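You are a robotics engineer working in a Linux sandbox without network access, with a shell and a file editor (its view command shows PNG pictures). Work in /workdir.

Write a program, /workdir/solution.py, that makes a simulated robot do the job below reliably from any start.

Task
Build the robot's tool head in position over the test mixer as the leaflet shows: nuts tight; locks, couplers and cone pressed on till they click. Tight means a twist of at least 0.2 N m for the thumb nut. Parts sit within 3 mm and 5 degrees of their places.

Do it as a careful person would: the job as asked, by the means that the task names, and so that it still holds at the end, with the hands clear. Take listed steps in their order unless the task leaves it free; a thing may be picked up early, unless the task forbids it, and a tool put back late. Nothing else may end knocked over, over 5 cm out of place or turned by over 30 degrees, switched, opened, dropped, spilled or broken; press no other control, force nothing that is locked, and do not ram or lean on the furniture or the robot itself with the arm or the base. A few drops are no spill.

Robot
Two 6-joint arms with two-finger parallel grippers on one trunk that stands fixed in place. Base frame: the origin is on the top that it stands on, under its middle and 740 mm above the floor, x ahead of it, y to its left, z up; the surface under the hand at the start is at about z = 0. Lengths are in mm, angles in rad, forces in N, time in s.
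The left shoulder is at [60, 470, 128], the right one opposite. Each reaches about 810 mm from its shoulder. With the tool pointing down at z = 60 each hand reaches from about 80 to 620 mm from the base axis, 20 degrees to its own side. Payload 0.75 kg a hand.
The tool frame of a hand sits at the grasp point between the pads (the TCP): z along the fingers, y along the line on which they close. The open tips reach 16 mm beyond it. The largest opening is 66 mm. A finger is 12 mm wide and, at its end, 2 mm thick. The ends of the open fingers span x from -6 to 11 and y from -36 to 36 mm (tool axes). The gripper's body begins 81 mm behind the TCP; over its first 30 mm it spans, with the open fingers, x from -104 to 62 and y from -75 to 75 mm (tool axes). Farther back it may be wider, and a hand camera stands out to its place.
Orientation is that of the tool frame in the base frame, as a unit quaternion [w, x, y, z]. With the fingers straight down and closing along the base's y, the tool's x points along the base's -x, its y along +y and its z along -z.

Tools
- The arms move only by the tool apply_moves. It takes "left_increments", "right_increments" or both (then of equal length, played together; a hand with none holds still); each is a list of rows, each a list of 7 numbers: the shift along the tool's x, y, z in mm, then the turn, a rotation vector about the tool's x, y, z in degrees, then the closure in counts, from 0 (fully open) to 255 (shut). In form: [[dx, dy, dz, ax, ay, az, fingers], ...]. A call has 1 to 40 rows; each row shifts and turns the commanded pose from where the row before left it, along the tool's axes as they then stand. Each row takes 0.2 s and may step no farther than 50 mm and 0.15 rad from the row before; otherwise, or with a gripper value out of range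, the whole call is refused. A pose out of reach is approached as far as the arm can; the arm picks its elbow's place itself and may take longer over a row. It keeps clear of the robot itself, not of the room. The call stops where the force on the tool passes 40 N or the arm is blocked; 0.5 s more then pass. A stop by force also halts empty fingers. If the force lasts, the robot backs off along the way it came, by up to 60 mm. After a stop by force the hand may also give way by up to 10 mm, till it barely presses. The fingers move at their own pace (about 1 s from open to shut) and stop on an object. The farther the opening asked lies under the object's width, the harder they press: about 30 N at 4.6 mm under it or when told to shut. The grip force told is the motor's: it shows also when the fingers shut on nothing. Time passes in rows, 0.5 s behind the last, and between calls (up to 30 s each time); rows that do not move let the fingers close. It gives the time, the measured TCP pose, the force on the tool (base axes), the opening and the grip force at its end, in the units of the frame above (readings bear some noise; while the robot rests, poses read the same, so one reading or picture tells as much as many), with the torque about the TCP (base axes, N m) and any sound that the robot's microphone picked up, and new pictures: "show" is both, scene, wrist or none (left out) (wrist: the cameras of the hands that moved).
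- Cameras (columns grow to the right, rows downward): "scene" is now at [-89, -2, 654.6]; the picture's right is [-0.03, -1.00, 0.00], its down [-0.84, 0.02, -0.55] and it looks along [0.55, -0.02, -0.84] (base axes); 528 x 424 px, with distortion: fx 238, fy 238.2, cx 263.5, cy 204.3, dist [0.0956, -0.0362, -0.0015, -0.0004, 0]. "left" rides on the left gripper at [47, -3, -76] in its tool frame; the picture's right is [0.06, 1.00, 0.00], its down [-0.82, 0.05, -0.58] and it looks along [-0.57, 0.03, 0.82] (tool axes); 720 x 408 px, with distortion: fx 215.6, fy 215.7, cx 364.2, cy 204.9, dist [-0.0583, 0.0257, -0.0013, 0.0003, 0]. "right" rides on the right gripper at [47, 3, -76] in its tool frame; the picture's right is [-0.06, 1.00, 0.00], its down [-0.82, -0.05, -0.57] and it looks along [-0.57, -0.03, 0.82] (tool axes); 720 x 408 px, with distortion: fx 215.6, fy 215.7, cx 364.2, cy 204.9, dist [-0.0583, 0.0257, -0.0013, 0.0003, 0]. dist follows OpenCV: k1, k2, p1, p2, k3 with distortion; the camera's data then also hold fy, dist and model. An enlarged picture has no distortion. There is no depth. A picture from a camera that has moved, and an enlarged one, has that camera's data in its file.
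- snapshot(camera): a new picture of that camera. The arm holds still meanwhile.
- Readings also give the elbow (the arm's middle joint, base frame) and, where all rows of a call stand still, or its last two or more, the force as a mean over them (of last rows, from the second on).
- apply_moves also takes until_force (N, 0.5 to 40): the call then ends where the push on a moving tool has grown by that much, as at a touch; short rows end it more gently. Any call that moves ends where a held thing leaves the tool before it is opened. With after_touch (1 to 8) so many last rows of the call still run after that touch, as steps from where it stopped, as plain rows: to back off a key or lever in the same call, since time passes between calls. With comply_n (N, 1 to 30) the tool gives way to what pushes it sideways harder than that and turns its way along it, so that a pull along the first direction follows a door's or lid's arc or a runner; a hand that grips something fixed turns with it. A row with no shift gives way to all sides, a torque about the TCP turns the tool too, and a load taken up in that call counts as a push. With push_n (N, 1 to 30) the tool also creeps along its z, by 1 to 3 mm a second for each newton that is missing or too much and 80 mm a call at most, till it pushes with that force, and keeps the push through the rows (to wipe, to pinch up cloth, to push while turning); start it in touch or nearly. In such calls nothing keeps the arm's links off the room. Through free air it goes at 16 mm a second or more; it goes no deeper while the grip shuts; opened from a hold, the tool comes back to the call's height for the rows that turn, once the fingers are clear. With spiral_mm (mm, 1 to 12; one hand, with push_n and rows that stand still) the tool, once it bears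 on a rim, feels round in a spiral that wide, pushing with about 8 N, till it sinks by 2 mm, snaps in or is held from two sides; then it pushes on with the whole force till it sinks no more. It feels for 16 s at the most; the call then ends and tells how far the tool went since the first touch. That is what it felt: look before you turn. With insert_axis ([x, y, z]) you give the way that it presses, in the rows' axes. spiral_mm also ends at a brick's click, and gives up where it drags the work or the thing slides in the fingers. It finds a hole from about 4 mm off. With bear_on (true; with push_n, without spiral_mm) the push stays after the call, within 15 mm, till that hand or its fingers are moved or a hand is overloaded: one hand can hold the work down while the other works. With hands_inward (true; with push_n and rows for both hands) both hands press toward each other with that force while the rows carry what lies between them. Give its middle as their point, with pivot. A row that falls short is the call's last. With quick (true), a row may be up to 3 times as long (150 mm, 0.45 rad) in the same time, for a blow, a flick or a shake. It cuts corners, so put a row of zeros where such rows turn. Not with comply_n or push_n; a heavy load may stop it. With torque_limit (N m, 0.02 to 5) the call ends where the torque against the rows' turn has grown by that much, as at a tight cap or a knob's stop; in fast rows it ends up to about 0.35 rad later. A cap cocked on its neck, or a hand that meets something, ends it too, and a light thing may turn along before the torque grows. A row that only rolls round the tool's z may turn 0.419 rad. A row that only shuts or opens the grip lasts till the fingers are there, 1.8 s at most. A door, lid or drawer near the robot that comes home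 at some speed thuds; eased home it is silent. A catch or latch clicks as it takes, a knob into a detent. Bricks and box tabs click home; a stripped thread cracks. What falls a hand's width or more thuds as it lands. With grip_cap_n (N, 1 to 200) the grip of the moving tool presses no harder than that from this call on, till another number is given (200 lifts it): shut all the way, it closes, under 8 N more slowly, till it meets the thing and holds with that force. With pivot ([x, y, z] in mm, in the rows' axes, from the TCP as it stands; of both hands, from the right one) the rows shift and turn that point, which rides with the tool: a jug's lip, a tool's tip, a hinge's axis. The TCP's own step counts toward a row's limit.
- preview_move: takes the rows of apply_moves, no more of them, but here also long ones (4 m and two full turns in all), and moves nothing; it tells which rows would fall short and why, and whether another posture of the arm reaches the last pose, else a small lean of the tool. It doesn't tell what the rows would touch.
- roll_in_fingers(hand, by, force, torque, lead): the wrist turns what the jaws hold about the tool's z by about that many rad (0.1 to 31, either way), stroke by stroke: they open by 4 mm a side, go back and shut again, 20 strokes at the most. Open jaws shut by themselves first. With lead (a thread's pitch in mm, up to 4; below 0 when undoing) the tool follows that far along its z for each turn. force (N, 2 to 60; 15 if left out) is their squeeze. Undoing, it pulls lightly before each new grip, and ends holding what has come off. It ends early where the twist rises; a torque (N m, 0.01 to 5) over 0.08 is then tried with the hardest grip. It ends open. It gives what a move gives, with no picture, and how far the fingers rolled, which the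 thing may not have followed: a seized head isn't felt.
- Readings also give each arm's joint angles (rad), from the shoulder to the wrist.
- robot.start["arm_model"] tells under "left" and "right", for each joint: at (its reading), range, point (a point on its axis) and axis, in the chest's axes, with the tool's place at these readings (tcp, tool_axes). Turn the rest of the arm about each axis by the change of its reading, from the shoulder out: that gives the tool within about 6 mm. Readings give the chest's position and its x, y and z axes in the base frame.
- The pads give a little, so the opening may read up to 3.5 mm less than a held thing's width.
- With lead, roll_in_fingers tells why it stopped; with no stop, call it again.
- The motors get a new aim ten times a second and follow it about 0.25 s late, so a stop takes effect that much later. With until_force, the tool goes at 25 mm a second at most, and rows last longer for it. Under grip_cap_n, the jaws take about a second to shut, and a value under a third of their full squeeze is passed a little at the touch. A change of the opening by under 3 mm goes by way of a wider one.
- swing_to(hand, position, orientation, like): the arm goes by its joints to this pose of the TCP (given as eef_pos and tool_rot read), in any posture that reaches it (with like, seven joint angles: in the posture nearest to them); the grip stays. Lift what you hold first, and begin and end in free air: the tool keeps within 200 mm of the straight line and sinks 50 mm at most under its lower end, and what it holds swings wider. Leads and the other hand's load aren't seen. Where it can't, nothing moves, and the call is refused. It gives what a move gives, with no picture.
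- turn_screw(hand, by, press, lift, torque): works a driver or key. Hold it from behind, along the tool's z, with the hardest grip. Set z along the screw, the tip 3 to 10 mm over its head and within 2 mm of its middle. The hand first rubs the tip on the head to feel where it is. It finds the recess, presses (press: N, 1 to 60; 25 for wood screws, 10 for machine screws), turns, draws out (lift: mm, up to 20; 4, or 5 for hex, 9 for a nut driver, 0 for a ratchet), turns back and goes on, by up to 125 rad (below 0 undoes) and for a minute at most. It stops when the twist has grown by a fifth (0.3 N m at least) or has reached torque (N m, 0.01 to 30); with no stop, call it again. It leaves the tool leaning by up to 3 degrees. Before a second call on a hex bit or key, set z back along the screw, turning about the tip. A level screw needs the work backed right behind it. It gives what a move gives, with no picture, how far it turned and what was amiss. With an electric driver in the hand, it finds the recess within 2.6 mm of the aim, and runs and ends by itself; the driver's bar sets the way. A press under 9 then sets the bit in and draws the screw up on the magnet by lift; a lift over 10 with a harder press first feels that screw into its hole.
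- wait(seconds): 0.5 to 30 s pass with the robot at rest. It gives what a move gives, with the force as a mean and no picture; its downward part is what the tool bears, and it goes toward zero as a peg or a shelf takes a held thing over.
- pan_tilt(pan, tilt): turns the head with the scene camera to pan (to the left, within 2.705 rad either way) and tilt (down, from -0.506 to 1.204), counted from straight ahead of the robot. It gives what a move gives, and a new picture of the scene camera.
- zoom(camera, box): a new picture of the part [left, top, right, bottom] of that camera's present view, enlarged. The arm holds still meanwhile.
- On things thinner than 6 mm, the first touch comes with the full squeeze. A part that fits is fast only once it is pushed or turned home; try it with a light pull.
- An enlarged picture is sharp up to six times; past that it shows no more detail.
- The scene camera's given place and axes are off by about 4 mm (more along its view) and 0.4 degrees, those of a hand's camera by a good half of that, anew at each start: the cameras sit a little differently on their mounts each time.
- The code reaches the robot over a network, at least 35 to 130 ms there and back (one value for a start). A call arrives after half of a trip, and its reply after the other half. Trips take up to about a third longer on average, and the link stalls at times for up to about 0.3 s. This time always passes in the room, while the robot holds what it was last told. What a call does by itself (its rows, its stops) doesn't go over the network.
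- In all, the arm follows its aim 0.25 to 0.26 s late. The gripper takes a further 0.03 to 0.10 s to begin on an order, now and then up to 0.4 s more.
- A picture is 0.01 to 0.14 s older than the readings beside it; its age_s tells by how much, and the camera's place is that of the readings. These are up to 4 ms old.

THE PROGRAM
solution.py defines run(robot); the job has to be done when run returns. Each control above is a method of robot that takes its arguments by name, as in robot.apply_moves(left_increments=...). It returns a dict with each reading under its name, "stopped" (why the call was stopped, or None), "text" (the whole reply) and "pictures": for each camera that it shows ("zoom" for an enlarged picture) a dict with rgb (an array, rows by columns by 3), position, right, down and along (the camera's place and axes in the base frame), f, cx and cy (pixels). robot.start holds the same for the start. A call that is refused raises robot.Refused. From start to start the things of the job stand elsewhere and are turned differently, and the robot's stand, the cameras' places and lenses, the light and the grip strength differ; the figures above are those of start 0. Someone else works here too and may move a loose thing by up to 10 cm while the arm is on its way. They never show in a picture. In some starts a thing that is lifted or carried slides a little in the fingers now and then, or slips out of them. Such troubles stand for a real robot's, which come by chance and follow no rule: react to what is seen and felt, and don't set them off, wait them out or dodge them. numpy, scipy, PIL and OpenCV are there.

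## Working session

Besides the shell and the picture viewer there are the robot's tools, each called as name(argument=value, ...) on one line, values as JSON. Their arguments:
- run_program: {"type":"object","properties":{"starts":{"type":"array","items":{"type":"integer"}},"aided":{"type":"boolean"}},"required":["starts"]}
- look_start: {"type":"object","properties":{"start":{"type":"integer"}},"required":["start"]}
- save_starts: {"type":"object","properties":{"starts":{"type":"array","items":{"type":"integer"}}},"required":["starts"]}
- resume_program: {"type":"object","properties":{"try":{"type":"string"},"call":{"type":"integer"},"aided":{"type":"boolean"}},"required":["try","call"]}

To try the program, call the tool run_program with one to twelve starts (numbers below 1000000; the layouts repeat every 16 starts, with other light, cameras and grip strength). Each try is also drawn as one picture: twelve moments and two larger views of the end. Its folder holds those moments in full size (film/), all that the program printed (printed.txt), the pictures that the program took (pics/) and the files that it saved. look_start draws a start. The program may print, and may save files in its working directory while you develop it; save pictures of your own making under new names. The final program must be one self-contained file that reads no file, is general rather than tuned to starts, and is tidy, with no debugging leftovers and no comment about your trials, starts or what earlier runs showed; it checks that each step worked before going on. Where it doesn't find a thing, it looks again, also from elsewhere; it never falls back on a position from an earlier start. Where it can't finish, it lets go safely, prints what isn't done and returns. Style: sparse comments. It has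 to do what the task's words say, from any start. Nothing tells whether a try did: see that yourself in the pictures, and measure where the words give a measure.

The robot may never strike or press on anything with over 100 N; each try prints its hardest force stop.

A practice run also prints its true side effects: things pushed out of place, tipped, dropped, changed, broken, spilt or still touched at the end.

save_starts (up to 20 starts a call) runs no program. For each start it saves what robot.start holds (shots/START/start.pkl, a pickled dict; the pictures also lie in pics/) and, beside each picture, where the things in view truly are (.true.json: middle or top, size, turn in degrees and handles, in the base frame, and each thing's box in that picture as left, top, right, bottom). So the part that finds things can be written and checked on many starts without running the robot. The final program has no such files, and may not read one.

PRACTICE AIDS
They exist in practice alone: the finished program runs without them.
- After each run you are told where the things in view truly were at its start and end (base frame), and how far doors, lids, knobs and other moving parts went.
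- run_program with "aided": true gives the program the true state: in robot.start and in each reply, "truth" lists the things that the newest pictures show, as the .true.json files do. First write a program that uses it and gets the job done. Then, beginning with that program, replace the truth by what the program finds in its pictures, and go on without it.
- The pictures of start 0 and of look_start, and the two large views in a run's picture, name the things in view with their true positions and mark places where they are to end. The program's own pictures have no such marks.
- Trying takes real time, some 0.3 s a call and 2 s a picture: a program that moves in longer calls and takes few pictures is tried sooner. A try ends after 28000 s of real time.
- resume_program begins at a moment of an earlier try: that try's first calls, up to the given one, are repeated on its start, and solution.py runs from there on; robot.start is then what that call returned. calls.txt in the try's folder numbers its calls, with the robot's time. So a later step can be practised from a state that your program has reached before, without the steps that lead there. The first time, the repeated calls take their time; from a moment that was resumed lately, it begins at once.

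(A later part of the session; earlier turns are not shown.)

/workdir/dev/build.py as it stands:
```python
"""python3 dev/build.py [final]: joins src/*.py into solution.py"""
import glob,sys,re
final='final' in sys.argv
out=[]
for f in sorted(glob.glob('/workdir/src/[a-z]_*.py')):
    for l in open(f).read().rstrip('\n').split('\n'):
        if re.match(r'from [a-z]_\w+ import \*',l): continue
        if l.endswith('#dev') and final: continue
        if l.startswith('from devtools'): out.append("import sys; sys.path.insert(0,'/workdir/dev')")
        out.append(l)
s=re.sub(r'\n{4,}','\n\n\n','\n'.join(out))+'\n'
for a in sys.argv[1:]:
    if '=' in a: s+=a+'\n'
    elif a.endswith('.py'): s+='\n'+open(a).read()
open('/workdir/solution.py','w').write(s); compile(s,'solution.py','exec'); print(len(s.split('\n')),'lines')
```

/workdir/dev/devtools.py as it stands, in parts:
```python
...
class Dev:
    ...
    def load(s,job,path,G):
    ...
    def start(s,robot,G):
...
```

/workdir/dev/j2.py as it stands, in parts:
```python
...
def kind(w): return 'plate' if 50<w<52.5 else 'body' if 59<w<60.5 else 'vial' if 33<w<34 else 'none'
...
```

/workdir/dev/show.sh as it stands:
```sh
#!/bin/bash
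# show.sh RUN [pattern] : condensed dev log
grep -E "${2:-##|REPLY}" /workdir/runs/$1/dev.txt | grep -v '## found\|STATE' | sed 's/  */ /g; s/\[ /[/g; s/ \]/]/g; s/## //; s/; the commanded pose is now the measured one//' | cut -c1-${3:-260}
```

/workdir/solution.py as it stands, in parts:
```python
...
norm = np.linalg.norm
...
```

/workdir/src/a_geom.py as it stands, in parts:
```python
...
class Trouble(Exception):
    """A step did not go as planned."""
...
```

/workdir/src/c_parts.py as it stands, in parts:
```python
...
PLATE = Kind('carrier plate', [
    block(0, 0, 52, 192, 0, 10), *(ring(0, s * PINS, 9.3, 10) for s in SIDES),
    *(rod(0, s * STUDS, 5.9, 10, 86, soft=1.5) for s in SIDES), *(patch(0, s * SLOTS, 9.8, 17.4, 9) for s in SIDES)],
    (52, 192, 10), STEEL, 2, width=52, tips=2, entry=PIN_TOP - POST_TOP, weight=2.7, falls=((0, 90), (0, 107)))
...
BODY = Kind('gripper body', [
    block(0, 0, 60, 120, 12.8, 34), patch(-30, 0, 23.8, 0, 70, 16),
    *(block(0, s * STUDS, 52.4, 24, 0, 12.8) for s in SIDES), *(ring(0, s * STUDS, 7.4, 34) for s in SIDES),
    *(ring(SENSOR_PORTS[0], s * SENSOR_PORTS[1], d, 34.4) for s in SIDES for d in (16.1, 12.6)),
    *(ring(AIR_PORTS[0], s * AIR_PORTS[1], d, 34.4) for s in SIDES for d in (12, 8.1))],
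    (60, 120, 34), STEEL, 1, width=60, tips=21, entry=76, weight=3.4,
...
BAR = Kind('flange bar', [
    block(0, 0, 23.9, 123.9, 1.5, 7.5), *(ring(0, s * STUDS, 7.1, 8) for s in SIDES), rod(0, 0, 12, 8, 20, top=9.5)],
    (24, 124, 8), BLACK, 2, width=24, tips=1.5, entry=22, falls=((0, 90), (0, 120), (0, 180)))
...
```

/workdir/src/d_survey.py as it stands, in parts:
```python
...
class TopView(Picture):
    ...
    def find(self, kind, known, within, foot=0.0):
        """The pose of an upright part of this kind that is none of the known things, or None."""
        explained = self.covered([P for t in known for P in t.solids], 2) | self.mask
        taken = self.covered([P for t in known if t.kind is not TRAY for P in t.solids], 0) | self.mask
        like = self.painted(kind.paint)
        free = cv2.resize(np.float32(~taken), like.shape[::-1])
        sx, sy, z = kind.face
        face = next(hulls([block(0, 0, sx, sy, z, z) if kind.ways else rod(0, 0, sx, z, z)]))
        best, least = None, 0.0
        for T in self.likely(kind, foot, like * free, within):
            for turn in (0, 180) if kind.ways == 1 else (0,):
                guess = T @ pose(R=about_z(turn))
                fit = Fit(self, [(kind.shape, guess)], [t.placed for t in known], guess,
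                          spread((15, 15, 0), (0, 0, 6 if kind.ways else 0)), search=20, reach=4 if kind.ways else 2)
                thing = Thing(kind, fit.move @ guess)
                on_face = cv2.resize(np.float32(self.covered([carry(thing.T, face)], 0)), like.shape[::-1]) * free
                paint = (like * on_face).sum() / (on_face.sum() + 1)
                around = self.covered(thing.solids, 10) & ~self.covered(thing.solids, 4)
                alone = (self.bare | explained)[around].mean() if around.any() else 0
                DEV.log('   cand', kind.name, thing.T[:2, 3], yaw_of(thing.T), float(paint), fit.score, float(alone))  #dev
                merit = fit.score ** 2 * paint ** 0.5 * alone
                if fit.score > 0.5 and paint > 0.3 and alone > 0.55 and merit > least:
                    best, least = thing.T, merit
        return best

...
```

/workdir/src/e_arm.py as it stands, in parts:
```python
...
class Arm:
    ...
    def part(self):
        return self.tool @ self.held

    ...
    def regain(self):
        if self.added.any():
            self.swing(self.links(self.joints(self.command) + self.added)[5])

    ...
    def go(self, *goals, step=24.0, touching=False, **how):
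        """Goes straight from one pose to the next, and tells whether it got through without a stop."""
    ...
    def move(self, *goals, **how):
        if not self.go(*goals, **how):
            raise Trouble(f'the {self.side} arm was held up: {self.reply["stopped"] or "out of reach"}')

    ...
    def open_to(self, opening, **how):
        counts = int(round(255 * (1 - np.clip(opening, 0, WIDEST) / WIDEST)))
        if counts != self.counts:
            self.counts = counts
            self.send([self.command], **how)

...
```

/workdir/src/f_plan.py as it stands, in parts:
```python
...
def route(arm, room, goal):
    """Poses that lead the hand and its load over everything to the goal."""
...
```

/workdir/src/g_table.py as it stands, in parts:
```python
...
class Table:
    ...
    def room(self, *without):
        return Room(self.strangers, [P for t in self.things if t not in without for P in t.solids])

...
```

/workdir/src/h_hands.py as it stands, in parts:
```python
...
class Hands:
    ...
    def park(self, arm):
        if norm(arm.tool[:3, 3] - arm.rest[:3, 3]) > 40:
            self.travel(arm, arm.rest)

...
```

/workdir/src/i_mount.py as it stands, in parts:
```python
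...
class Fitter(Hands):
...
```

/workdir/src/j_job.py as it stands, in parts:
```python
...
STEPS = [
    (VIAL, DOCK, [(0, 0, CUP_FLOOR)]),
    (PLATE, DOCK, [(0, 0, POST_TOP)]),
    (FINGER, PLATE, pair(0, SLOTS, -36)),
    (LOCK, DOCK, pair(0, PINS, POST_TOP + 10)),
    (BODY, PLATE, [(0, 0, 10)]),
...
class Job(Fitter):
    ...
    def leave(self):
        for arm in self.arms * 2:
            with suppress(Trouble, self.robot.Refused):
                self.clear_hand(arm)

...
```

View /workdir/runs/034_start11/film.png

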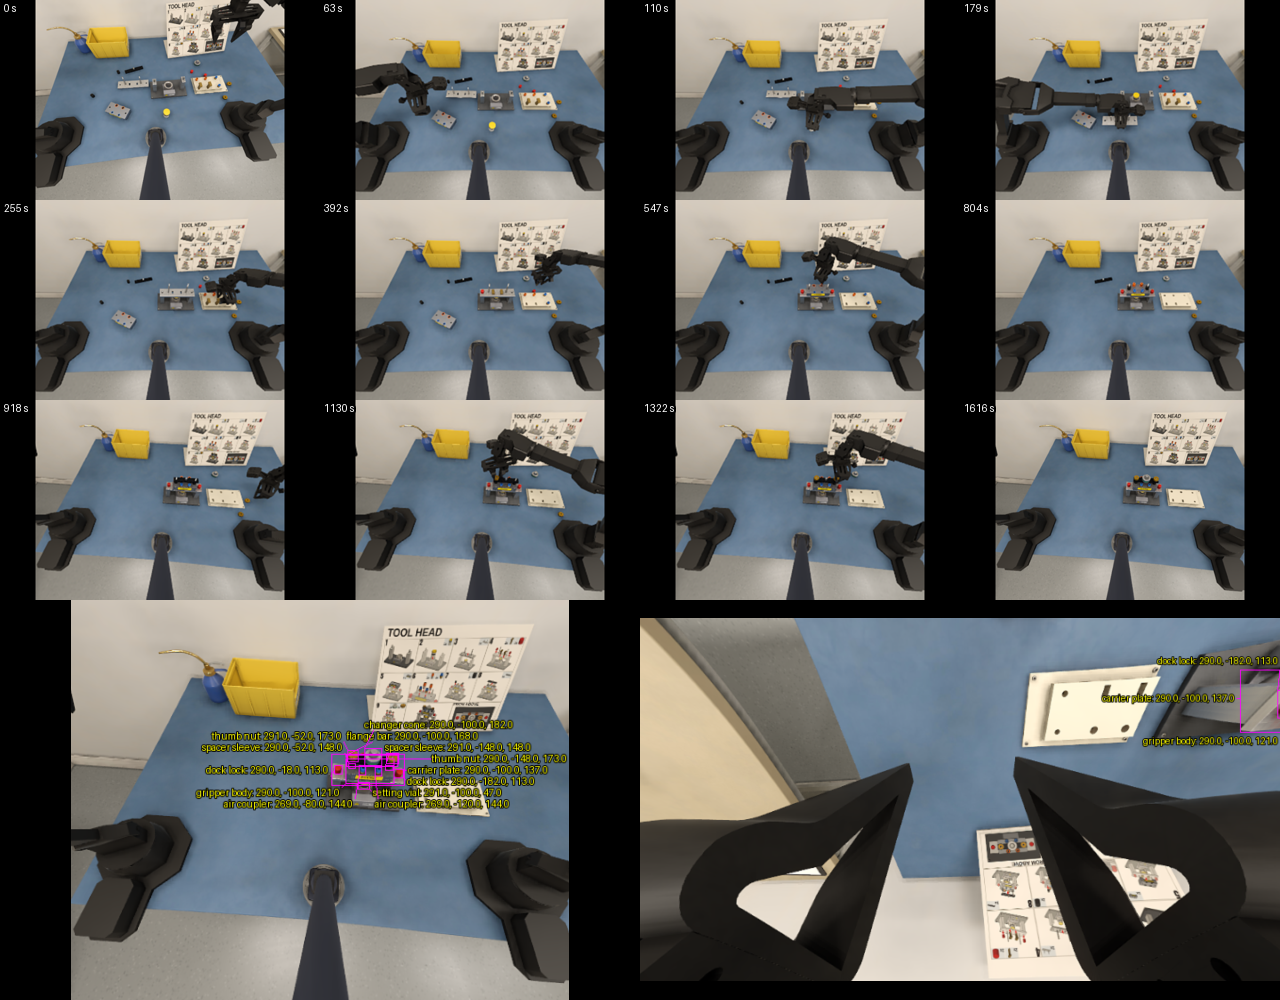

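```bash
cd /workdir; grep -n "sleeve" runs/034_start8/dev.txt | head -40 | cut -c1-200; grep -n "lie " runs/034_start8/dev.txt | head
```

```text
53:[7]    cand spacer sleeve [225.6 361.8] 0.00 0.49 0.93 1.00
54:[7]    cand spacer sleeve [131.6 236.8] -0.00 0.30 0.97 1.00
55:[7] ## found spacer sleeve [225.6 361.8   0. ] 0.00
56:[7]    cand spacer sleeve [131.6 236.8] -0.00 0.30 0.97 1.00
86:[39]    cand spacer sleeve [ 538.8 -335.7] -0.00 0.06 0.64 0.25
87:[39]    cand spacer sleeve [ 532.  -370.5] -0.00 0.03 0.50 0.00
90:[42]    cand spacer sleeve [254.   47.7] 0.00 0.00 0.00 1.00
93:[45]    cand spacer sleeve [ 525.4 -434.8] 0.00 0.35 0.49 0.24
94:[45]    cand spacer sleeve [ 567.1 -456. ] 0.00 0.26 0.00 0.00
96:[47]    cand spacer sleeve [ 325.  -205.2] -0.00 0.62 0.49 1.00
98:[49]    cand spacer sleeve [ 568.9 -519. ] -0.00 0.00 0.75 0.07
99:[49]    cand spacer sleeve [ 563.9 -456.6] -0.00 0.01 0.68 0.06
102:[52]    cand spacer sleeve [546.4  95.9] 0.00 0.00 0.41 0.97
103:[52]    cand spacer sleeve [537.   63.5] 0.00 0.20 0.37 0.93
105:[54]    cand spacer sleeve [130.3 237. ] 0.00 0.17 0.95 1.00
106:[54]    cand spacer sleeve [176.6  96.5] -0.00 0.51 0.32 0.98
108:[56]    cand spacer sleeve [612.8 392.1] -0.00 0.50 0.35 0.67
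111:[59]    cand spacer sleeve [ 608.7 -200.5] 0.00 0.08 0.50 0.00
113:[61]    cand spacer sleeve [241.4  47.6] 0.00 0.00 0.00 1.00
552:[360]   plan spacer sleeve picks [inf inf inf inf inf inf inf 0.  0.1 0.9 1.4 2.1 0.2 0.8] puts [ 0.6  1.   2.   3.9  6.4  1.8  4.2  inf  inf  inf  inf 11.7  inf  inf]
553:[360]   plan spacer sleeve picks [inf inf inf inf inf inf inf 0.  0.1 0.9 1.4 2.1 0.2 0.8] puts [0.7 1.  3.  4.8 7.4 1.9 5.  inf inf 2.2 3.8 6.3 3.5 4.3]
554:[360] ## carry spacer sleeve left 3.07 [225.6 361.8   0. ] [283.2 -45.4 138. ] lean 20.00
557:[364]   fit#123 spacer sleeve 0.90 84 x [-1.8 -1.6  1.4 -0.1  0.   0.1] sd [0.1 0.2 0.4 0.2 0.2 0.3]
559:[366]   fit#124 spacer sleeve 0.87 173 x [ 0.3 -0.8  0.1 -0.   0.  -0. ] sd [0.1 0.2 0.2 0.2 0.2 0.3]
562:[369] ## gripped spacer sleeve 16.60
568:[373]   fit#125 held spacer sleeve 0.88 36 x [ 1.  -0.2  0.6  0.2 -0.3 -0.1] sd [0.1 0.1 0.3 0.3 0.4 0.5]
572:[375]   fit#127 held spacer sleeve 0.80 61 x [ 0.   0.1 -0.   0.1  0.1 -0.1] sd [0.1 0.1 0.2 0.3 0.3 0.5]
583:[384] ## lowered spacer sleeve [-0.6 -1.2 29. ]
585:[386] ## felt spacer sleeve [-0.5 -0.5  0.2]
587:[387]   fit#129 held spacer sleeve 0.87 54 x [ 0.5  0.1 -1.8 -0.1  4.7  0.1] sd [0.1 0.1 0.3 0.3 0.4 0.5]
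592:[391]   fit#131 check spacer sleeve 0.90 62 x [-1.   0.2  1.7  0.2 -0.   0. ] sd [0.2 0.1 0.3 0.3 0.4 1. ]
593:[391] ## checked spacer sleeve 0.90 [-0.   1.   1.7]
594:[391] ## TROUBLE no spacer sleeve is to be seen
610:[406]    lie spacer sleeve 1.03/0.88/0 1.26/0.91/0 1.06/0.84/0
611:[406]    lie spacer sleeve 0.00/0.45/90 0.34/0.57/89 0.00/0.41/90
612:[406] ## examined spacer sleeve [130.1 234.4   9. ] 0.00 [132.5 236.4   0. ] [0. 0. 1.]
613:[406]   plan spacer sleeve picks [inf inf inf inf inf inf inf 0.  0.1 0.7 1.3 2.  0.2 0.8] puts [ 0.6  1.   2.   3.9  6.4  1.8  4.2  inf  inf  inf  inf 11.7  inf  inf]
614:[406] ## carry spacer sleeve left 4.01 [132.5 236.4   0. ] [160.   0.   0.] lean 10.00
616:[409]   fit#132 spacer sleeve 0.90 74 x [-1.2  0.5  0.6 -0.1 -0.  -0. ] sd [0.  0.1 0.4 0.2 0.2 0.2]
618:[411]   fit#133 spacer sleeve 0.87 183 x [-0.6 -0.2  0.4 -0.1 -0.  -0. ] sd [0.1 0.2 0.3 0.2 0.2 0.2]
610:[406]    lie spacer sleeve 1.03/0.88/0 1.26/0.91/0 1.06/0.84/0
611:[406]    lie spacer sleeve 0.00/0.45/90 0.34/0.57/89 0.00/0.41/90
```

```bash
cd /workdir; python3 - <<'E'
p='src/d_survey.py'; s=open(p).read()
s=s.replace("if fit.score > 0.5 and paint > 0.3 and alone > 0.55 and merit > least:","if fit.score > 0.5 and paint > (0.15 if fit.score > 0.85 else 0.3) and alone > 0.55 and merit > least:")
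open(p,'w').write(s)
E
cat > dev/exp_slip.py <<'E'
_travel, _run, _persist = Hands.travel, run, Job.persist
todo, rng = [], None
def travel(self, arm, goal):
    if arm.load and arm.load.kind in todo:
        todo.remove(arm.load.kind)
        self.park(self.arms[arm is self.arms[0]]); arm.regain()
        poses = route(arm, self.table.room(), goal)
        k = int(len(poses) * rng.uniform(0.0, 0.55)) + 1
        arm.move(*poses[:k], step=30)
        arm.lost, at, arm.load, arm.counts = arm.load.kind, arm.part[:3, 3], None, 0
        arm.go(*poses[k:k + 4], step=30); arm.open_to(0)
        DEV.say('DROPPED', arm.lost.name, at)
        raise Trouble('test slip')
    _travel(self, arm, goal)
Hands.travel = travel
Fitter.screw = lambda self, nut: True
def persist(self, action, *args):
    try:
        _persist(self, action, *args)
    except (Trouble, self.robot.Refused) as e:
        DEV.say('GAVE UP', e)
        if not args or args[0] in (PLATE, BODY, BAR): raise
        self.leave()
        self.table.loose = [t for t in self.table.loose]
Job.persist = persist
_examine = Hands.examine
def examine(self, kind, point):
    _examine(self, kind, point)
    for side in ('left', 'right')[::1 if point[1] > 0 else -1][:1]:
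        tr = self.robot.snapshot(camera=side).get('truth') or []
        for t in (tr['things'] if isinstance(tr, dict) else tr):
            if t.get('name') == kind.name and norm(np.array(t['centre'][:2]) - point[:2]) < 80: DEV.say('   truth', t['centre'], t.get('tilt'))
Hands.examine = examine
def run(robot):
    global rng
    rng = np.random.default_rng(int(abs(robot.start['left_eef_pos'][0]) * 10) + SEED)
    todo.extend(k for k, _, _ in STEPS if rng.random() < (0.2 if k in (PLATE, BODY) else 0.35 if k is BAR else 0.6))
    _run(robot)
E
python3 dev/build.py SEED=1 ATTEMPTS=4 dev/exp_slip.py
```

```text
2044 lines
```

run_program(starts=[0,2,6,9], aided=true)

```text
start 0: the program ran to its end; ended at 4792 s after 1663 calls; force stops 0; side effects: none; picture: runs/035_start0/film.png
truly, at the start (base frame, mm): setting vial middle [157.0, 101.0, 31.0], turned -98.0 degrees; carrier plate middle [370.0, 206.0, 43.0], turned -95.0 degrees; gripper finger middle [265.0, -235.0, 35.0], turned -90.0 degrees; gripper finger middle [265.0, -290.0, 35.0], turned -90.0 degrees; gripper body middle [264.0, 251.0, 17.0], turned -95.0 degrees; finger sensor middle [325.0, -235.0, 23.0], turned -90.0 degrees; spacer sleeve middle [162.0, 383.0, 10.0], turned -127.0 degrees; finger sensor middle [325.0, -290.0, 23.0], turned -90.0 degrees; spacer sleeve middle [387.0, 334.0, 10.0], turned -66.0 degrees; flange bar middle [459.0, 194.0, 10.0], turned -88.0 degrees; air coupler middle [265.0, -355.0, 26.0], turned -90.0 degrees; thumb nut middle [231.0, -458.0, 7.0], turned -99.0 degrees; dock lock middle [417.0, -146.0, 9.0], turned -73.0 degrees; air coupler middle [325.0, -355.0, 26.0], turned -90.0 degrees; thumb nut middle [323.0, -507.0, 7.0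], turned -100.0 degrees; dock lock middle [415.0, -317.0, 9.0], turned -114.0 degrees
truly, at the end (base frame, mm): setting vial middle [201.0, -16.0, 16.0], turned -151.0 degrees; carrier plate middle [290.0, -50.0, 137.0], turned -90.0 degrees; gripper finger middle [265.0, -296.0, 37.0], turned -90.0 degrees; gripper body middle [290.0, -50.0, 121.0], turned -90.0 degrees; finger sensor middle [312.0, -70.0, 141.0], turned -75.0 degrees; spacer sleeve middle [290.0, -98.0, 148.0], turned -6.0 degrees; finger sensor middle [312.0, -30.0, 141.0], turned -30.0 degrees; spacer sleeve middle [290.0, -1.0, 148.0], turned -165.0 degrees; flange bar middle [291.0, -50.0, 168.0], turned -90.0 degrees; air coupler middle [207.0, -363.0, 8.0], turned -106.0 degrees; thumb nut middle [169.0, -409.0, 7.0], turned -108.0 degrees; dock lock middle [290.0, -132.0, 113.0], turned -169.0 degrees; air coupler middle [269.0, -70.0, 144.0], turned -30.0 degrees; thumb nut middle [291.0, -98.0, 179.0], turned -75.0 degrees; dock lock middle [290.0, 32.0, 113.0], turned -9.0 degrees; changer cone middle [291.0, -50.0, 182.0], turned 74.0 degrees

start 2: the program ran to its end; ended at 1842 s after 869 calls; force stops 0; side effects: none; picture: runs/035_start2/film.png
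truly, at the start (base frame, mm): setting vial middle [237.0, 107.0, 31.0], turned -95.0 degrees; carrier plate middle [348.0, 143.0, 43.0], turned -79.0 degrees; gripper finger middle [265.0, -285.0, 35.0], turned -90.0 degrees; gripper finger middle [265.0, -340.0, 35.0], turned -90.0 degrees; gripper body middle [147.0, 141.0, 17.0], turned -78.0 degrees; finger sensor middle [325.0, -285.0, 23.0], turned -90.0 degrees; spacer sleeve middle [385.0, 292.0, 10.0], turned -79.0 degrees; finger sensor middle [325.0, -340.0, 23.0], turned -90.0 degrees; spacer sleeve middle [202.0, 302.0, 10.0], turned -60.0 degrees; flange bar middle [491.0, 106.0, 10.0], turned -53.0 degrees; air coupler middle [265.0, -405.0, 26.0], turned -90.0 degrees; thumb nut middle [272.0, -529.0, 7.0], turned -113.0 degrees; dock lock middle [453.0, -266.0, 9.0], turned -98.0 degrees; air coupler middle [325.0, -405.0, 26.0], turned -90.0 degrees; thumb nut middle [370.0, -549.0, 7.0], turned -57.0 degrees; dock lock middle [377.0, -384.0, 9.0], turned -115.0 degrees
truly, at the end (base frame, mm): setting vial middle [238.0, -88.0, 75.0], turned -94.0 degrees; carrier plate middle [289.0, -101.0, 137.0], turned -90.0 degrees; gripper finger middle [289.0, -124.0, 87.0], turned 90.0 degrees; gripper finger middle [289.0, -77.0, 87.0], turned 90.0 degrees; gripper body middle [289.0, -101.0, 121.0], turned -90.0 degrees; finger sensor middle [311.0, -82.0, 141.0], turned 1.0 degrees; spacer sleeve middle [372.0, 180.0, 10.0], turned -95.0 degrees; finger sensor middle [310.0, -121.0, 141.0], turned -59.0 degrees; spacer sleeve middle [289.0, -149.0, 148.0], turned -122.0 degrees; flange bar middle [289.0, -100.0, 163.0], turned -90.0 degrees; air coupler middle [267.0, -121.0, 144.0], turned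 -14.0 degrees; thumb nut middle [289.0, -149.0, 179.0], turned -70.0 degrees; dock lock middle [290.0, -18.0, 113.0], turned -172.0 degrees; air coupler middle [267.0, -81.0, 144.0], turned 25.0 degrees; thumb nut middle [289.0, -53.0, 179.0], turned 66.0 degrees; dock lock middle [290.0, -182.0, 113.0], turned -39.0 degrees

start 6: the program ran to its end; ended at 1895 s after 883 calls; force stops 0; side effects: none; picture: runs/035_start6/film.png
truly, at the start (base frame, mm): setting vial middle [241.0, 59.0, 31.0], turned -75.0 degrees; carrier plate middle [359.0, 162.0, 43.0], turned -93.0 degrees; gripper finger middle [265.0, -285.0, 35.0], turned -90.0 degrees; gripper finger middle [265.0, -340.0, 35.0], turned -90.0 degrees; gripper body middle [151.0, 192.0, 17.0], turned -105.0 degrees; finger sensor middle [325.0, -285.0, 23.0], turned -90.0 degrees; spacer sleeve middle [185.0, 311.0, 10.0], turned -58.0 degrees; finger sensor middle [325.0, -340.0, 23.0], turned -90.0 degrees; spacer sleeve middle [377.0, 345.0, 10.0], turned -80.0 degrees; flange bar middle [445.0, 196.0, 10.0], turned -107.0 degrees; air coupler middle [265.0, -405.0, 26.0], turned -90.0 degrees; thumb nut middle [271.0, -555.0, 7.0], turned -78.0 degrees; dock lock middle [382.0, -247.0, 9.0], turned -52.0 degrees; air coupler middle [325.0, -405.0, 26.0], turned -90.0 degrees; thumb nut middle [239.0, -473.0, 7.0], turned -113.0 degrees; dock lock middle [432.0, -353.0, 9.0], turned -108.0 degrees
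truly, at the end (base frame, mm): setting vial middle [48.0, -427.0, 16.0], turned 113.0 degrees; carrier plate middle [290.0, -99.0, 137.0], turned -90.0 degrees; gripper finger middle [291.0, -123.0, 87.0], turned 90.0 degrees; gripper finger middle [290.0, -76.0, 87.0], turned -89.0 degrees; gripper body middle [290.0, -99.0, 121.0], turned -90.0 degrees; finger sensor middle [312.0, -119.0, 141.0], turned -60.0 degrees; spacer sleeve middle [291.0, -147.0, 148.0], turned -108.0 degrees; finger sensor middle [312.0, -79.0, 141.0], turned 0.0 degrees; spacer sleeve middle [290.0, -52.0, 148.0], turned -175.0 degrees; flange bar middle [291.0, -100.0, 168.0], turned -90.0 degrees; air coupler middle [269.0, -79.0, 144.0], turned -60.0 degrees; thumb nut middle [290.0, -51.0, 179.0], turned -132.0 degrees; dock lock middle [290.0, -18.0, 113.0], turned 114.0 degrees; air coupler middle [295.0, -399.0, 28.0], turned -105.0 degrees; thumb nut middle [290.0, -147.0, 179.0], turned -173.0 degrees; dock lock middle [290.0, -182.0, 113.0], turned -168.0 degrees

start 9: the program ran to its end; ended at 259 s after 110 calls; force stops 0; side effects: none; picture: runs/035_start9/film.png
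truly, at the start (base frame, mm): setting vial middle [178.0, 65.0, 31.0], turned -65.0 degrees; carrier plate middle [350.0, 220.0, 43.0], turned -75.0 degrees; gripper finger middle [265.0, -235.0, 35.0], turned -90.0 degrees; gripper finger middle [265.0, -290.0, 35.0], turned -90.0 degrees; gripper body middle [160.0, 241.0, 17.0], turned -61.0 degrees; finger sensor middle [325.0, -235.0, 23.0], turned -90.0 degrees; spacer sleeve middle [182.0, 334.0, 10.0], turned -92.0 degrees; finger sensor middle [325.0, -290.0, 23.0], turned -90.0 degrees; spacer sleeve middle [284.0, 366.0, 10.0], turned -116.0 degrees; flange bar middle [487.0, 228.0, 10.0], turned -106.0 degrees; air coupler middle [265.0, -355.0, 26.0], turned -90.0 degrees; thumb nut middle [241.0, -440.0, 7.0], turned -101.0 degrees; dock lock middle [364.0, -247.0, 9.0], turned -78.0 degrees; air coupler middle [325.0, -355.0, 26.0], turned -90.0 degrees; thumb nut middle [372.0, -476.0, 7.0], turned -102.0 degrees; dock lock middle [445.0, -284.0, 9.0], turned -114.0 degrees
truly, at the end (base frame, mm): setting vial middle [148.0, 15.0, 16.0], turned -115.0 degrees; carrier plate middle [350.0, 220.0, 43.0], turned -75.0 degrees; gripper finger middle [265.0, -235.0, 35.0], turned -90.0 degrees; gripper finger middle [265.0, -290.0, 35.0], turned -90.0 degrees; gripper body middle [160.0, 241.0, 17.0], turned -61.0 degrees; finger sensor middle [325.0, -235.0, 23.0], turned -90.0 degrees; spacer sleeve middle [182.0, 334.0, 10.0], turned -92.0 degrees; finger sensor middle [325.0, -290.0, 23.0], turned -90.0 degrees; spacer sleeve middle [308.0, 383.0, 8.0], turned -42.0 degrees; flange bar middle [487.0, 228.0, 10.0], turned -106.0 degrees; air coupler middle [265.0, -355.0, 26.0], turned -90.0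 degrees; thumb nut middle [241.0, -440.0, 7.0], turned -101.0 degrees; dock lock middle [364.0, -247.0, 9.0], turned -78.0 degrees; air coupler middle [325.0, -355.0, 26.0], turned -90.0 degrees; thumb nut middle [372.0, -476.0, 7.0], turned -102.0 degrees; dock lock middle [445.0, -284.0, 9.0], turned -114.0 degrees
Stopped because no hand gets at the carrier plate. Not mounted or not fast: 1 carrier plate, 2 gripper finger, 2 dock lock, 1 gripper body, 2 finger sensor, 2 air coupler, 2 spacer sleeve, 1 flange bar, 2 thumb nut, 1 changer cone
```

```bash
cd /workdir; for s in 9 2 6; do echo == $s; dev/show.sh 035_start$s 'TROUBLE|DROPPED|GAVE|make room|## turn |examined|truth|REPLY.*(thud|blocked|force)' 170 | head -70; done
```

```text
== 9
[59] DROPPED setting vial [200.3 -16.4 63.8]
[59] TROUBLE test slip
[69] make room spacer sleeve [160. -50. 0.]
[83] DROPPED spacer sleeve [288.7 357.4 54.1]
[83] TROUBLE test slip
[97] examined spacer sleeve [309.1 376.7 9.] 90.00 [313.5 386.4 8.8] [-0.7 -0.7 0.]
[98] truth [308.0, 383.0, 8.0] 90
[98] TROUBLE no hand gets at the carrier plate
[105] TROUBLE no hand gets at the carrier plate
[110] TROUBLE no hand gets at the carrier plate
[110] GAVE UP no hand gets at the carrier plate
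== 2
[50] TROUBLE the setting vial is not where it was
[68] DROPPED setting vial [243.9 -88.8 64.4]
[68] TROUBLE test slip
[150] DROPPED gripper finger [270.6 -338.4 73.]
[150] TROUBLE test slip
[166] examined gripper finger [243.5 -345.5 14.] 82.00 [266.4 -331.8 7.7] [-1. -0.2 0.1]
[167] truth [265.0, -285.0, 35.0] 0
[167] truth [233.0, -339.0, 23.0] 109
[167] turn gripper finger right 7.21 [160. -153.2 7.7] 82.00 leans 0.00 0.00
[170] TROUBLE the gripper finger is not where it was
[185] examined gripper finger [243.7 -345.1 14.] 82.00 [263.1 -332. 7.7] [-1. -0.2 0.1]
[186] truth [265.0, -285.0, 35.0] 0
[186] truth [233.0, -339.0, 23.0] 109
[186] turn gripper finger right 5.47 [163.2 -150. 7.7] 82.00 leans 0.00 0.00
[189] TROUBLE the gripper finger is not where it was
[203] examined gripper finger [242.8 -345.7 14.] 82.00 [266.8 -332.1 7.7] [-1. -0.2 0.1]
[204] truth [265.0, -285.0, 35.0] 0
[204] truth [233.0, -339.0, 23.0] 109
[204] turn gripper finger right 9.46 [163.2 -175. 7.7] 82.00 leans 0.00 0.00
[228] examined gripper finger [135.2 -174.4 11.7] 82.00 [176.5 -174.3 7.7] [-1. -0. 0.1]
[229] truth [145.0, -174.0, 12.0] 83
[229] turn gripper finger right 1.48 [185. -150. 0.] 0.00 leans 40.00 42.00
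[253] examined gripper finger [185.7 -149.2 28.5] 0.00 [187.7 -149.5 0.] [0. 0. 1.]
[254] truth [185.0, -149.0, 29.0] 0
[368] DROPPED gripper body [149.7 136.2 54.8]
[368] TROUBLE test slip
[382] examined gripper body [160.3 137.5 15.] 0.00 [153.8 133.1 0.] [0. 0. 1.]
[383] truth [154.0, 133.0, 17.0] 0
[479] DROPPED air coupler [269.2 -371.4 91.1]
[479] TROUBLE test slip
[496] examined air coupler [322.7 -507. 7.] 90.00 [326.6 -522. 7.5] [-0.3 1. 0.]
[497] truth [318.0, -511.0, 8.0] 90
[497] turn air coupler right 1.78 [410. -375. 0.] 0.00 leans 35.00 55.00
[521] examined air coupler [410. -374.6 13.3] 0.00 [411.3 -375.4 0.] [0. 0. 1.]
[522] truth [407.0, -378.0, 14.0] 0
[585] REPLY heard: thud
[586] DROPPED spacer sleeve [347.9 151.9 118.1]
[586] TROUBLE test slip
[661] DROPPED flange bar [371.7 134.1 58.4]
[661] TROUBLE test slip
[675] examined flange bar [366.2 128.1 12.] 0.00 [370.2 128.8 0.] [0. 0. 1.]
[676] truth [371.0, 128.0, 10.0] 0
[739] DROPPED thumb nut [376.5 -546.8 52.]
[739] TROUBLE test slip
[756] examined thumb nut [369.5 -552.8 12.5] 0.00 [370.5 -549.8 0.] [0. 0. 1.]
[757] truth [363.0, -553.0, 7.0] 0
[816] DROPPED changer cone [366. -353.7 95.1]
[816] TROUBLE test slip
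[832] examined changer cone [556.3 -636.4 15.]
[839] examined changer cone [567.2 -559.9 15.]
[846] examined changer cone [560.7 -597.7 15.]
[855] examined changer cone [250.9 -188.6 15.] 129.00 [242.9 -145.1 69.8] [0.7 0.2 -0.6]
[856] TROUBLE no hand gets at the changer cone
[864] TROUBLE no hand gets at the changer cone
[869] TROUBLE no hand gets at the changer cone
[869] GAVE UP no hand gets at the changer cone
== 6
[51] DROPPED setting vial [219.6 -76.3 58.4]
[51] TROUBLE test slip
[329] DROPPED air coupler [324.9 -397.6 70.7]
[329] TROUBLE test slip
[345] examined air coupler [300.8 -402.7 7.]
[346] truth [265.0, -405.0, 26.0] 0
[346] truth [295.0, -399.0, 28.0] 95
[391] TROUBLE no air coupler is to be seen
[405] examined air coupler [300.1 -402.4 7.]
[406] truth [295.0, -399.0, 28.0] 95
[430] TROUBLE no air coupler is to be seen
[443] examined air coupler [299.7 -403. 7.]
[444] truth [295.0, -399.0, 28.0] 95
[468] TROUBLE no air coupler is to be seen
[468] GAVE UP no air coupler is to be seen
[475] TROUBLE the spacer sleeve is not where it was
[488] examined air coupler [300.5 -402.4 7.]
[489] truth [295.0, -399.0, 28.0] 95
[653] DROPPED thumb nut [272. -477.3 85.4]
[653] TROUBLE test slip
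[667] examined thumb nut [272.9 -474.3 12.5] 0.00 [272.3 -475.7 0.] [0. 0. 1.]
[668] truth [274.0, -484.0, 7.0] 0
[668] truth [239.0, -473.0, 7.0] 0
[674] examined air coupler [300.1 -402.4 7.]
[675] truth [295.0, -399.0, 28.0] 95
[755] REPLY heard: thud / stopped in row 8 (right hand): the held thing left the tool
[755] TROUBLE the changer cone slipped from the fingers
[773] examined changer cone [422.8 -393.5 15.] 129.00 [415.5 -383.4 26.] [-0.1 -0.8 -0.6]
[780] examined air coupler [300.1 -403.4 7.]
[781] truth [295.0, -399.0, 28.0] 95
[805] TROUBLE no hand gets at the changer cone
[818] examined air coupler [300.9 -402.5 7.]
[819] truth [295.0, -399.0, 28.0] 95
[843] TROUBLE no hand gets at the changer cone
[856] examined air coupler [300.1 -402.4 7.]
[857] truth [295.0, -399.0, 28.0] 95
[881] TROUBLE no hand gets at the changer cone
[881] GAVE UP no hand gets at the changer cone
```

```bash
cd /workdir; for s in 0; do echo == $s; dev/show.sh 035_start$s 'TROUBLE|DROPPED|GAVE|make room|## turn |examined|truth|REPLY.*(thud|blocked|force)' 130 | awk '!/truth/ || c++<25' | head -130; done
```

```text
== 0
[51] DROPPED setting vial [200. 32.8 57.3]
[51] TROUBLE test slip
[119] DROPPED gripper finger [263. -285. 72.]
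[119] TROUBLE test slip
[135] examined gripper finger [283.1 -308.6 14.]
[136] truth [265.0, -235.0, 35.0] 0
[136] truth [265.0, -296.0, 37.0] 17
[140] examined gripper finger [562. -553.6 14.]
[147] examined gripper finger [573.4 -608.8 14.]
[160] examined gripper finger [575.8 230.6 14.]
[168] examined gripper finger [584.9 -405.6 14.]
[175] examined gripper finger [537.1 -420.7 14.]
[180] examined gripper finger [624.1 -261.3 14.]
[194] examined gripper finger [583.1 421.5 14.]
[205] examined gripper finger [596.2 390. 14.]
[216] examined gripper finger [599.3 193.5 14.]
[226] examined gripper finger [199.2 -42.5 14.]
[253] TROUBLE no gripper finger is to be seen
[268] examined gripper finger [282.5 -308.7 14.]
[269] truth [265.0, -296.0, 37.0] 16
[276] examined gripper finger [561.9 -554.3 14.]
[283] examined gripper finger [572.2 -608.6 14.]
[295] examined gripper finger [576.3 232. 14.]
[303] examined gripper finger [585.7 -406. 14.]
[310] examined gripper finger [537.3 -420.7 14.]
[315] examined gripper finger [625.4 -262.1 14.]
[329] examined gripper finger [580.4 421.1 14.]
[344] examined gripper finger [598.3 193.4 14.]
[354] examined gripper finger [198.6 -43. 14.]
[355] TROUBLE no gripper finger is to be seen
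[368] examined gripper finger [282.5 -309.5 14.]
[369] truth [265.0, -296.0, 37.0] 16
[376] examined gripper finger [561.8 -554.6 14.]
[383] examined gripper finger [572.5 -609.2 14.]
[395] examined gripper finger [577.3 232.3 14.]
[403] examined gripper finger [586.1 -408.1 14.]
[410] examined gripper finger [537.4 -420.5 14.]
[424] examined gripper finger [580.6 420.5 14.]
[439] examined gripper finger [598.1 193. 14.]
[449] examined gripper finger [199. -43. 14.]
[450] TROUBLE no gripper finger is to be seen
[450] GAVE UP no gripper finger is to be seen
[463] REPLY heard: thud
[464] DROPPED dock lock [384.1 -137. 93.]
[464] TROUBLE test slip
[480] examined dock lock [390.1 -137.9 9.] 0.00 [383.5 -137. 0.] [0. 0. 1.]
[481] truth [386.0, -142.0, 9.0] 0
[487] examined gripper finger [283. -308.4 14.]
[488] truth [265.0, -296.0, 37.0] 16
[495] examined gripper finger [572.9 -608.6 14.]
[500] examined gripper finger [562.2 -553.7 14.]
[512] examined gripper finger [576.4 232.6 14.]
[520] examined gripper finger [584.8 -404.6 14.]
[527] examined gripper finger [537.2 -420.6 14.]
[541] examined gripper finger [582.9 421.1 14.]
[556] examined gripper finger [597.4 193.4 14.]
[566] examined gripper finger [199.3 -42.3 14.]
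[714] DROPPED air coupler [264.7 -349.5 71.8]
[714] TROUBLE test slip
[730] examined gripper finger [282.4 -308.5 14.]
[731] truth [265.0, -296.0, 37.0] 16
[738] examined gripper finger [561.9 -554.3 14.]
[745] examined gripper finger [573. -609. 14.]
[746] examined air coupler [198.3 -355.9 7.]
[747] truth [207.0, -363.0, 8.0] 90
[758] examined gripper finger [576.1 231.6 14.]
[766] examined gripper finger [584.8 -407.3 14.]
[773] examined gripper finger [536.9 -421.9 14.]
[778] examined gripper finger [625.2 -264.8 14.]
[792] examined gripper finger [580.1 421.3 14.]
[807] examined gripper finger [598.1 192. 14.]
[817] examined gripper finger [198.7 -42.6 14.]
[840] TROUBLE no air coupler is to be seen
[854] examined gripper finger [282.5 -309.5 14.]
[855] truth [265.0, -296.0, 37.0] 16
[862] examined gripper finger [561.8 -554.8 14.]
[869] examined gripper finger [572.4 -609.8 14.]
[870] examined air coupler [197.6 -355.9 7.]
[871] truth [207.0, -363.0, 8.0] 90
[882] examined gripper finger [577.3 232.3 14.]
[890] examined gripper finger [585.2 -407.6 14.]
[897] examined gripper finger [536.9 -421.9 14.]
[902] examined gripper finger [625.3 -262.5 14.]
[916] examined gripper finger [581.6 421.4 14.]
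[931] examined gripper finger [596.5 191.3 14.]
[941] examined gripper finger [198.7 -42.2 14.]
[942] TROUBLE no air coupler is to be seen
[955] examined gripper finger [282.8 -308.4 14.]
[956] truth [265.0, -296.0, 37.0] 16
[960] examined gripper finger [561.7 -553.4 14.]
[967] examined gripper finger [573.1 -608.4 14.]
[968] examined air coupler [198.7 -355.6 7.]
[969] truth [207.0, -363.0, 8.0] 90
[980] examined gripper finger [575.8 230.7 14.]
[988] examined gripper finger [584.8 -405.4 14.]
[995] examined gripper finger [537. -422. 14.] 0.00 [517.5 -403.9 0.] [0. 0. 1.]
[1012] TROUBLE no air coupler is to be seen
[1012] GAVE UP no air coupler is to be seen
[1026] REPLY heard: thud
[1027] DROPPED spacer sleeve [352.9 230.5 104.3]
[1027] TROUBLE test slip
[1037] examined air coupler [198.3 -356. 7.]
[1038] truth [207.0, -363.0, 8.0] 90
[1044] examined spacer sleeve [345.3 197.3 9.] 0.00 [345.3 199.1 0.] [0. 0. 1.]
[1045] truth [349.0, 195.0, 10.0] 0
[1182] DROPPED thumb nut [322.8 -501.5 51.1]
[1182] TROUBLE test slip
[1199] examined thumb nut [320.8 -499.5 12.5] 0.00 [322.8 -502.6 0.] [0. 0. 1.]
[1200] truth [325.0, -507.0, 7.0] 0
[1200] examined air coupler [197.7 -355.8 7.]
[1201] truth [207.0, -363.0, 8.0] 90
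[1231] TROUBLE the thumb nut is not where it was
[1238] examined thumb nut [168.2 -401.8 12.5]
[1239] truth [169.0, -409.0, 7.0] 0
[1239] examined thumb nut [209.7 -356.2 12.5]
[1240] truth [169.0, -409.0, 7.0] 0
[1240] examined air coupler [198.7 -355.6 7.]
[1241] truth [207.0, -363.0, 8.0] 90
[1250] examined thumb nut [192.3 -35.4 12.5]
[1260] examined thumb nut [579.9 233.3 12.5]
[1272] examined thumb nut [289.3 -295.4 12.5]
[1292] examined thumb nut [601.5 197.1 12.5]
[1316] TROUBLE no thumb nut is to be seen
[1323] examined thumb nut [167.8 -402. 12.5]
[1324] truth [169.0, -409.0, 7.0] 0
[1324] examined thumb nut [209.2 -356.1 12.5]
[1325] truth [169.0, -409.0, 7.0] 0
[1325] examined air coupler [198.2 -355.7 7.]
[1326] truth [207.0, -363.0, 8.0] 90
[1335] examined thumb nut [192.3 -35.7 12.5]
```

```bash
cd /workdir; grep -l "slipped from" runs/*/dev.txt; for r in 035_start6 031_start11; do echo == $r; grep -B9 -m1 "slipped from" runs/$r/dev.txt | sed 's/  */ /g' | cut -c1-170; done; grep -B3 -A3 "^ *75[2-5]" runs/035_start6/calls.txt | cut -c1-150 | head -20
```

```text
runs/031_start11/dev.txt
runs/035_start6/dev.txt
== 035_start6
[748] fit#167 changer cone 0.68 212 x [ 0.8 -1.3 -1.2 0.1 0. 0. ] sd [0.1 0.1 0.3 0.2 0.2 0.2]
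[749] went r [ 405.3 -408.5 39. ] miss [ 1.2 -1.1 0.7] [-0.1 -0. 0.2] dq [-2.2 0.8 -5.2 -2.6 4. -4.8] lead [-3. -0.1 -2.3 -1.3 -1.1 -2.7] F [3.3 1.3 5.7] w 50.90
[750] fit#168 changer cone 0.67 361 x [ 0.3 0.2 0. -0. -0. 0. ] sd [0.1 0.1 0.2 0.2 0.2 0.2]
[751] went r [ 405.5 -408.3 21. ] miss [ 1. -0.3 0.3] [-0.1 0.1 -0.1] dq [ 0.1 3.1 -6.2 -2.7 5.5 3.3] lead [ 1.9 -0.4 -0.5 -0.8 -1.9 2.3] F [ 3.9 -0.4 4.3] w 50.90
[752] ## gripped changer cone 39.20
[752] off [-0.6 0. -0.8 0. 0. -0. ]
[753] went r [ 406.1 -408.5 26.2] miss [ 0.5 0.1 -1.1] [-0. -0. -0.] dq [ 0.1 3.5 -0.8 -0.1 -2.8 0.3] lead [ 1.1 -32.4 -16.2 1.4 2. -1.4] F [-1.3 -0.2 -8.4] w 39.20
[754] went r [ 406.6 -408.4 70.1] miss [-0.7 -0.3 -0.6] [0.1 0.1 0. ] dq [-1.6 -1. 3. 1.8 -1. -3. ] lead [ -1.6 -33.7 -15.9 -0.1 2.6 -1.6] F [-2.2 0.7 -9.2] w 39.30
[755] REPLY heard: thud / stopped in row 8 (right hand): the held thing left the tool; the commanded pose is now the measured one
[755] ## TROUBLE the changer cone slipped from the fingers
== 031_start11
[599] went r [ 135.6 -149.2 37. ] miss [-0.1 0.3 -0.1] [0.3 0.2 0.2] dq [-2.3 -1.6 1.8 5.6 -3.8 -9. ] lead [ 0.5 -5.8 5. -1. -5.2 -0.8] F [-0.2 1.5 4.9] w 36.80
[600] fit#174 thumb nut 0.79 262 x [ 0. -0.1 -0.1 -0. -0. -0. ] sd [0.1 0.1 0.3 0.2 0.2 0.2]
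[601] went r [ 135.6 -149.3 20. ] miss [ 0.9 -1.1 1.5] [ 0.2 -0.2 0.3] dq [-1.6 -8.5 5.1 -4.1 -0.9 -3.4] lead [ 0.9 -5.2 4.4 -2.1 -4.4 1. ] F [0.2 0.7 5.4] w 36.80
[602] went r [ 135.6 -149.3 20. ] miss [ 0.6 -0.8 1.2] [ 0.2 -0.1 -0.2] dq [-2.1 -6.9 4.6 -0.4 -1.8 2.4] lead [ 1.3 -2.2 2.6 3.2 -4.2 1.7] F [0.6 1. 4.2] w 36.80
[603] ## gripped thumb nut 25.60
[603] off [-1.1 0. 0.6 -0. 0.2 -0. ]
[604] went r [ 135.7 -150.4 26.6] miss [ 0.4 0.5 -0.5] [-0. -0. -0.] dq [-0.5 2.8 -1.6 -0.5 -1.2 0.3] lead [ -0. -32.3 -9.1 3.2 1.1 -2.8] F [ 1.5 3.1 -7.3] w 25.60
[605] went r [ 136.1 -149.9 71. ] miss [-0.9 -2.8 -2. ] [-0.1 0.1 -0.1] dq [-0.2 -4.3 12.9 1.7 -7.1 0.9] lead [ -2.7 -33.3 -8.6 3.2 1.3 -2.8] F [-0.7 0.3 -8.4] w 25.60
[606] REPLY heard: thud / stopped in row 16 (right hand): the held thing left the tool; the commanded pose is now the measured one
[606] ## TROUBLE the thumb nut slipped from the fingers
749 1526.3 s apply_moves
750 1526.3 s zoom
751 1528.1 s apply_moves
752 1529.2 s apply_moves
753 1530.4 s apply_moves
754 1532.0 s apply_moves
755 1534.2 s apply_moves
756 1535.6 s apply_moves
757 1536.4 s swing_to
758 1545.2 s apply_moves
```

```bash
cd /workdir/dev; cat mc_turn.py; cat fitlib.py; cat lie_test.py; cat rec.py
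```

```text
from mc import *
from collections import Counter
STEP={k.name:i for i,(k,_,_) in enumerate(STEPS)}
def main(N,run,names):
    rng=np.random.default_rng(1)
    for kind,_,_ in STEPS:
        if names and kind.name.split()[-1] not in names: continue
        j=make(run,STEP[kind.name]); t=j.table; thing=next(x for x in t.loose if x.kind is kind); res=[]; t0=time.time(); n=0
        while n<N:
            rest=kind.rests[rng.integers(1,len(kind.rests))]
            thing.T=pose((rng.uniform(120,560),rng.uniform(-450,350),0),about_z(rng.uniform(0,360)))@rest
            if t.room(thing).under(0,carry(thing.T,skin(kind.shape))).any() or not on_table(thing.T[:2,3]): continue
            n+=1; s=f'{tilt_of(thing.T):.0f}@{thing.T[0,3]:.0f},{thing.T[1,3]:.0f}'
            for _ in range(4):
                if not thing.toppled: break
                way=t.plan_turn(j.arms,thing,[])
                if way.cost==np.inf: s+=' NONE'; break
                arm=way.arm; arm.tool=arm.rest; arm.opening=opening_for(way.grip)
                try:
                    route(arm,t.room(),above(arm,way.start@way.grip.T,60))
                    arm.load=thing; arm.held=inv(way.grip.T); arm.tool=above(arm,way.start@way.grip.T,50)
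                    route(arm,t.room(thing),raised(way.end,16)@way.grip.T)
                except Trouble: s+=' NOROUTE'
                arm.load=None
                s+=f' >{tilt_of(way.end):.0f}({arm.side[0]}{way.cost:.0f})'; thing.T=way.end
            res.append(s)
        print(kind.name,round((time.time()-t0)/N),'s:',' | '.join(res),flush=True)
main(int(sys.argv[1]),sys.argv[2],sys.argv[3:])
import os; os.environ['OMP_NUM_THREADS']=os.environ['OPENBLAS_NUM_THREADS']='1'
import sys,glob,pickle,time; sys.path[:0]=['/workdir/dev','/workdir/src']
import rec,draw
from e_arm import *
np.set_printoptions(precision=1,suppress=True,linewidth=200)
K6=np.array([1,1,1,57.3,57.3,57.3]); _L={}
def getfit(run,k):
    d='/workdir/runs/'+run
    if d not in _L: _L[d]=rec.load(d)
    L=_L[d]; F=pickle.load(open(f'{d}/fits/{k:03d}.pkl','rb'))
    base=int(open(d+'/dev.txt').readline().split(']')[0][1:]); base=base if base>30 else 0
    n=F['call']-base
    while L[n][0]!='zoom': n-=1
    pic=Picture(rec.rgb(L[n][2]['pictures']['zoom'])); pic.cam=F['cam']; pic.mask=cv2.imdecode(F['mask'],0)>0
    return pic,F
from drops import *
D=load('032_start0','032_start3'); sel=[int(a) for a in sys.argv[1:]] or range(len(D))
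ims=[];lab=[]; DEV.log=lambda *a: print(*a,end=' || ')
for i in sel:
    d=D[i]; k=KINDS[d['name']]; p=d['p']
    if p[2]<0 or len(d['views'])<1: continue
    known=[Thing(KINDS[n],T) for n,T in d['things'] if n in KINDS]
    top=TopView([unpack(q) for q in d['head']],ROOM_LOW,ROOM_HIGH)
    B=top.blots(k,known,on_table); hit=[j for j,b in enumerate(B) if norm(b[:2]-p[:2])<20+max(k.radius,k.height/2)*0.6]
    t0=time.process_time(); V=[unpack(q) for q in d['views']]
    pt=B[hit[0]] if hit else np.r_[p[:2],8]
    others=[t.placed for t in known if norm(t.T[:2,3]-p[:2])<100+t.kind.radius]
    T=lie_of(k,pt,V,others)
    print(i,k.name,'blots',len(B),'hit',hit,(pt-p)[:2],'| tilt',d['truth']['tilt'],None if T is None else (round(tilt_of(T)),carry(T,(0,0,k.height/2))-p),round(time.process_time()-t0),'s',flush=True)
    for v in V:
        if T is not None: v.rgb=draw.overlay(v,[([(k.shape,T)],others)],1)
        ims.append(crop(v,p,max(k.radius,k.height/2)*1.3+8,170)); lab.append(str(i))
draw.sheet(ims,'/workdir/m.png',8,lab)
"""Development recorder: logs every call of the robot with its reply."""
import pickle, time
class Rec:
    def __init__(s,robot,start=None):
        s._r=robot; s.start=start or robot.start; s.Refused=robot.Refused; s.n=0
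        s.f=open('log.pkl','wb'); s.put('start',{},s.start)
    def put(s,name,kw,r):
        r=dict(r)
        r['pictures']={c:{k:v for k,v in p.items() if k!='rgb'} for c,p in (r.get('pictures') or {}).items()}
        pickle.dump((name,kw,r),s.f); s.f.flush()
    def note(s,tag,**kw):
        pickle.dump(('note',dict(kw,tag=tag),{}),s.f); s.f.flush()
    def __getattr__(s,name):
        fn=getattr(s._r,name)
        def call(**kw):
            r=fn(**kw); s.n+=1; s.put(name,kw,r); return r
        return call
def load(d):
    import glob, numpy as np
    from PIL import Image
    out=[]
    with open(d+'/log.pkl','rb') as f:
        while True:
            try: out.append(pickle.load(f))
            except EOFError: break
    files=sorted(glob.glob(d+'/pics/*.png'),key=lambda p:(int(p.split('/')[-1].split('_')[0]),p))
    groups={}
    for p in files: groups.setdefault(int(p.split('/')[-1].split('_')[0]),{})[p.split('_')[-1][:-4]]=p
    it=iter(groups.values())
    zooms=iter([p for p in files if p.endswith('_zoom.png')])
    for name,kw,r in out:
        for c,p in (r.get('pictures') or {}).items():
            if c=='zoom': p['file']=next(zooms,None)
            elif name=='start': p['file']=d+'/pics/000_'+c+'.png'
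    return out
def rgb(p):
    import numpy as np
    from PIL import Image
    return dict(p,rgb=np.array(Image.open(p['file']).convert('RGB')))
```

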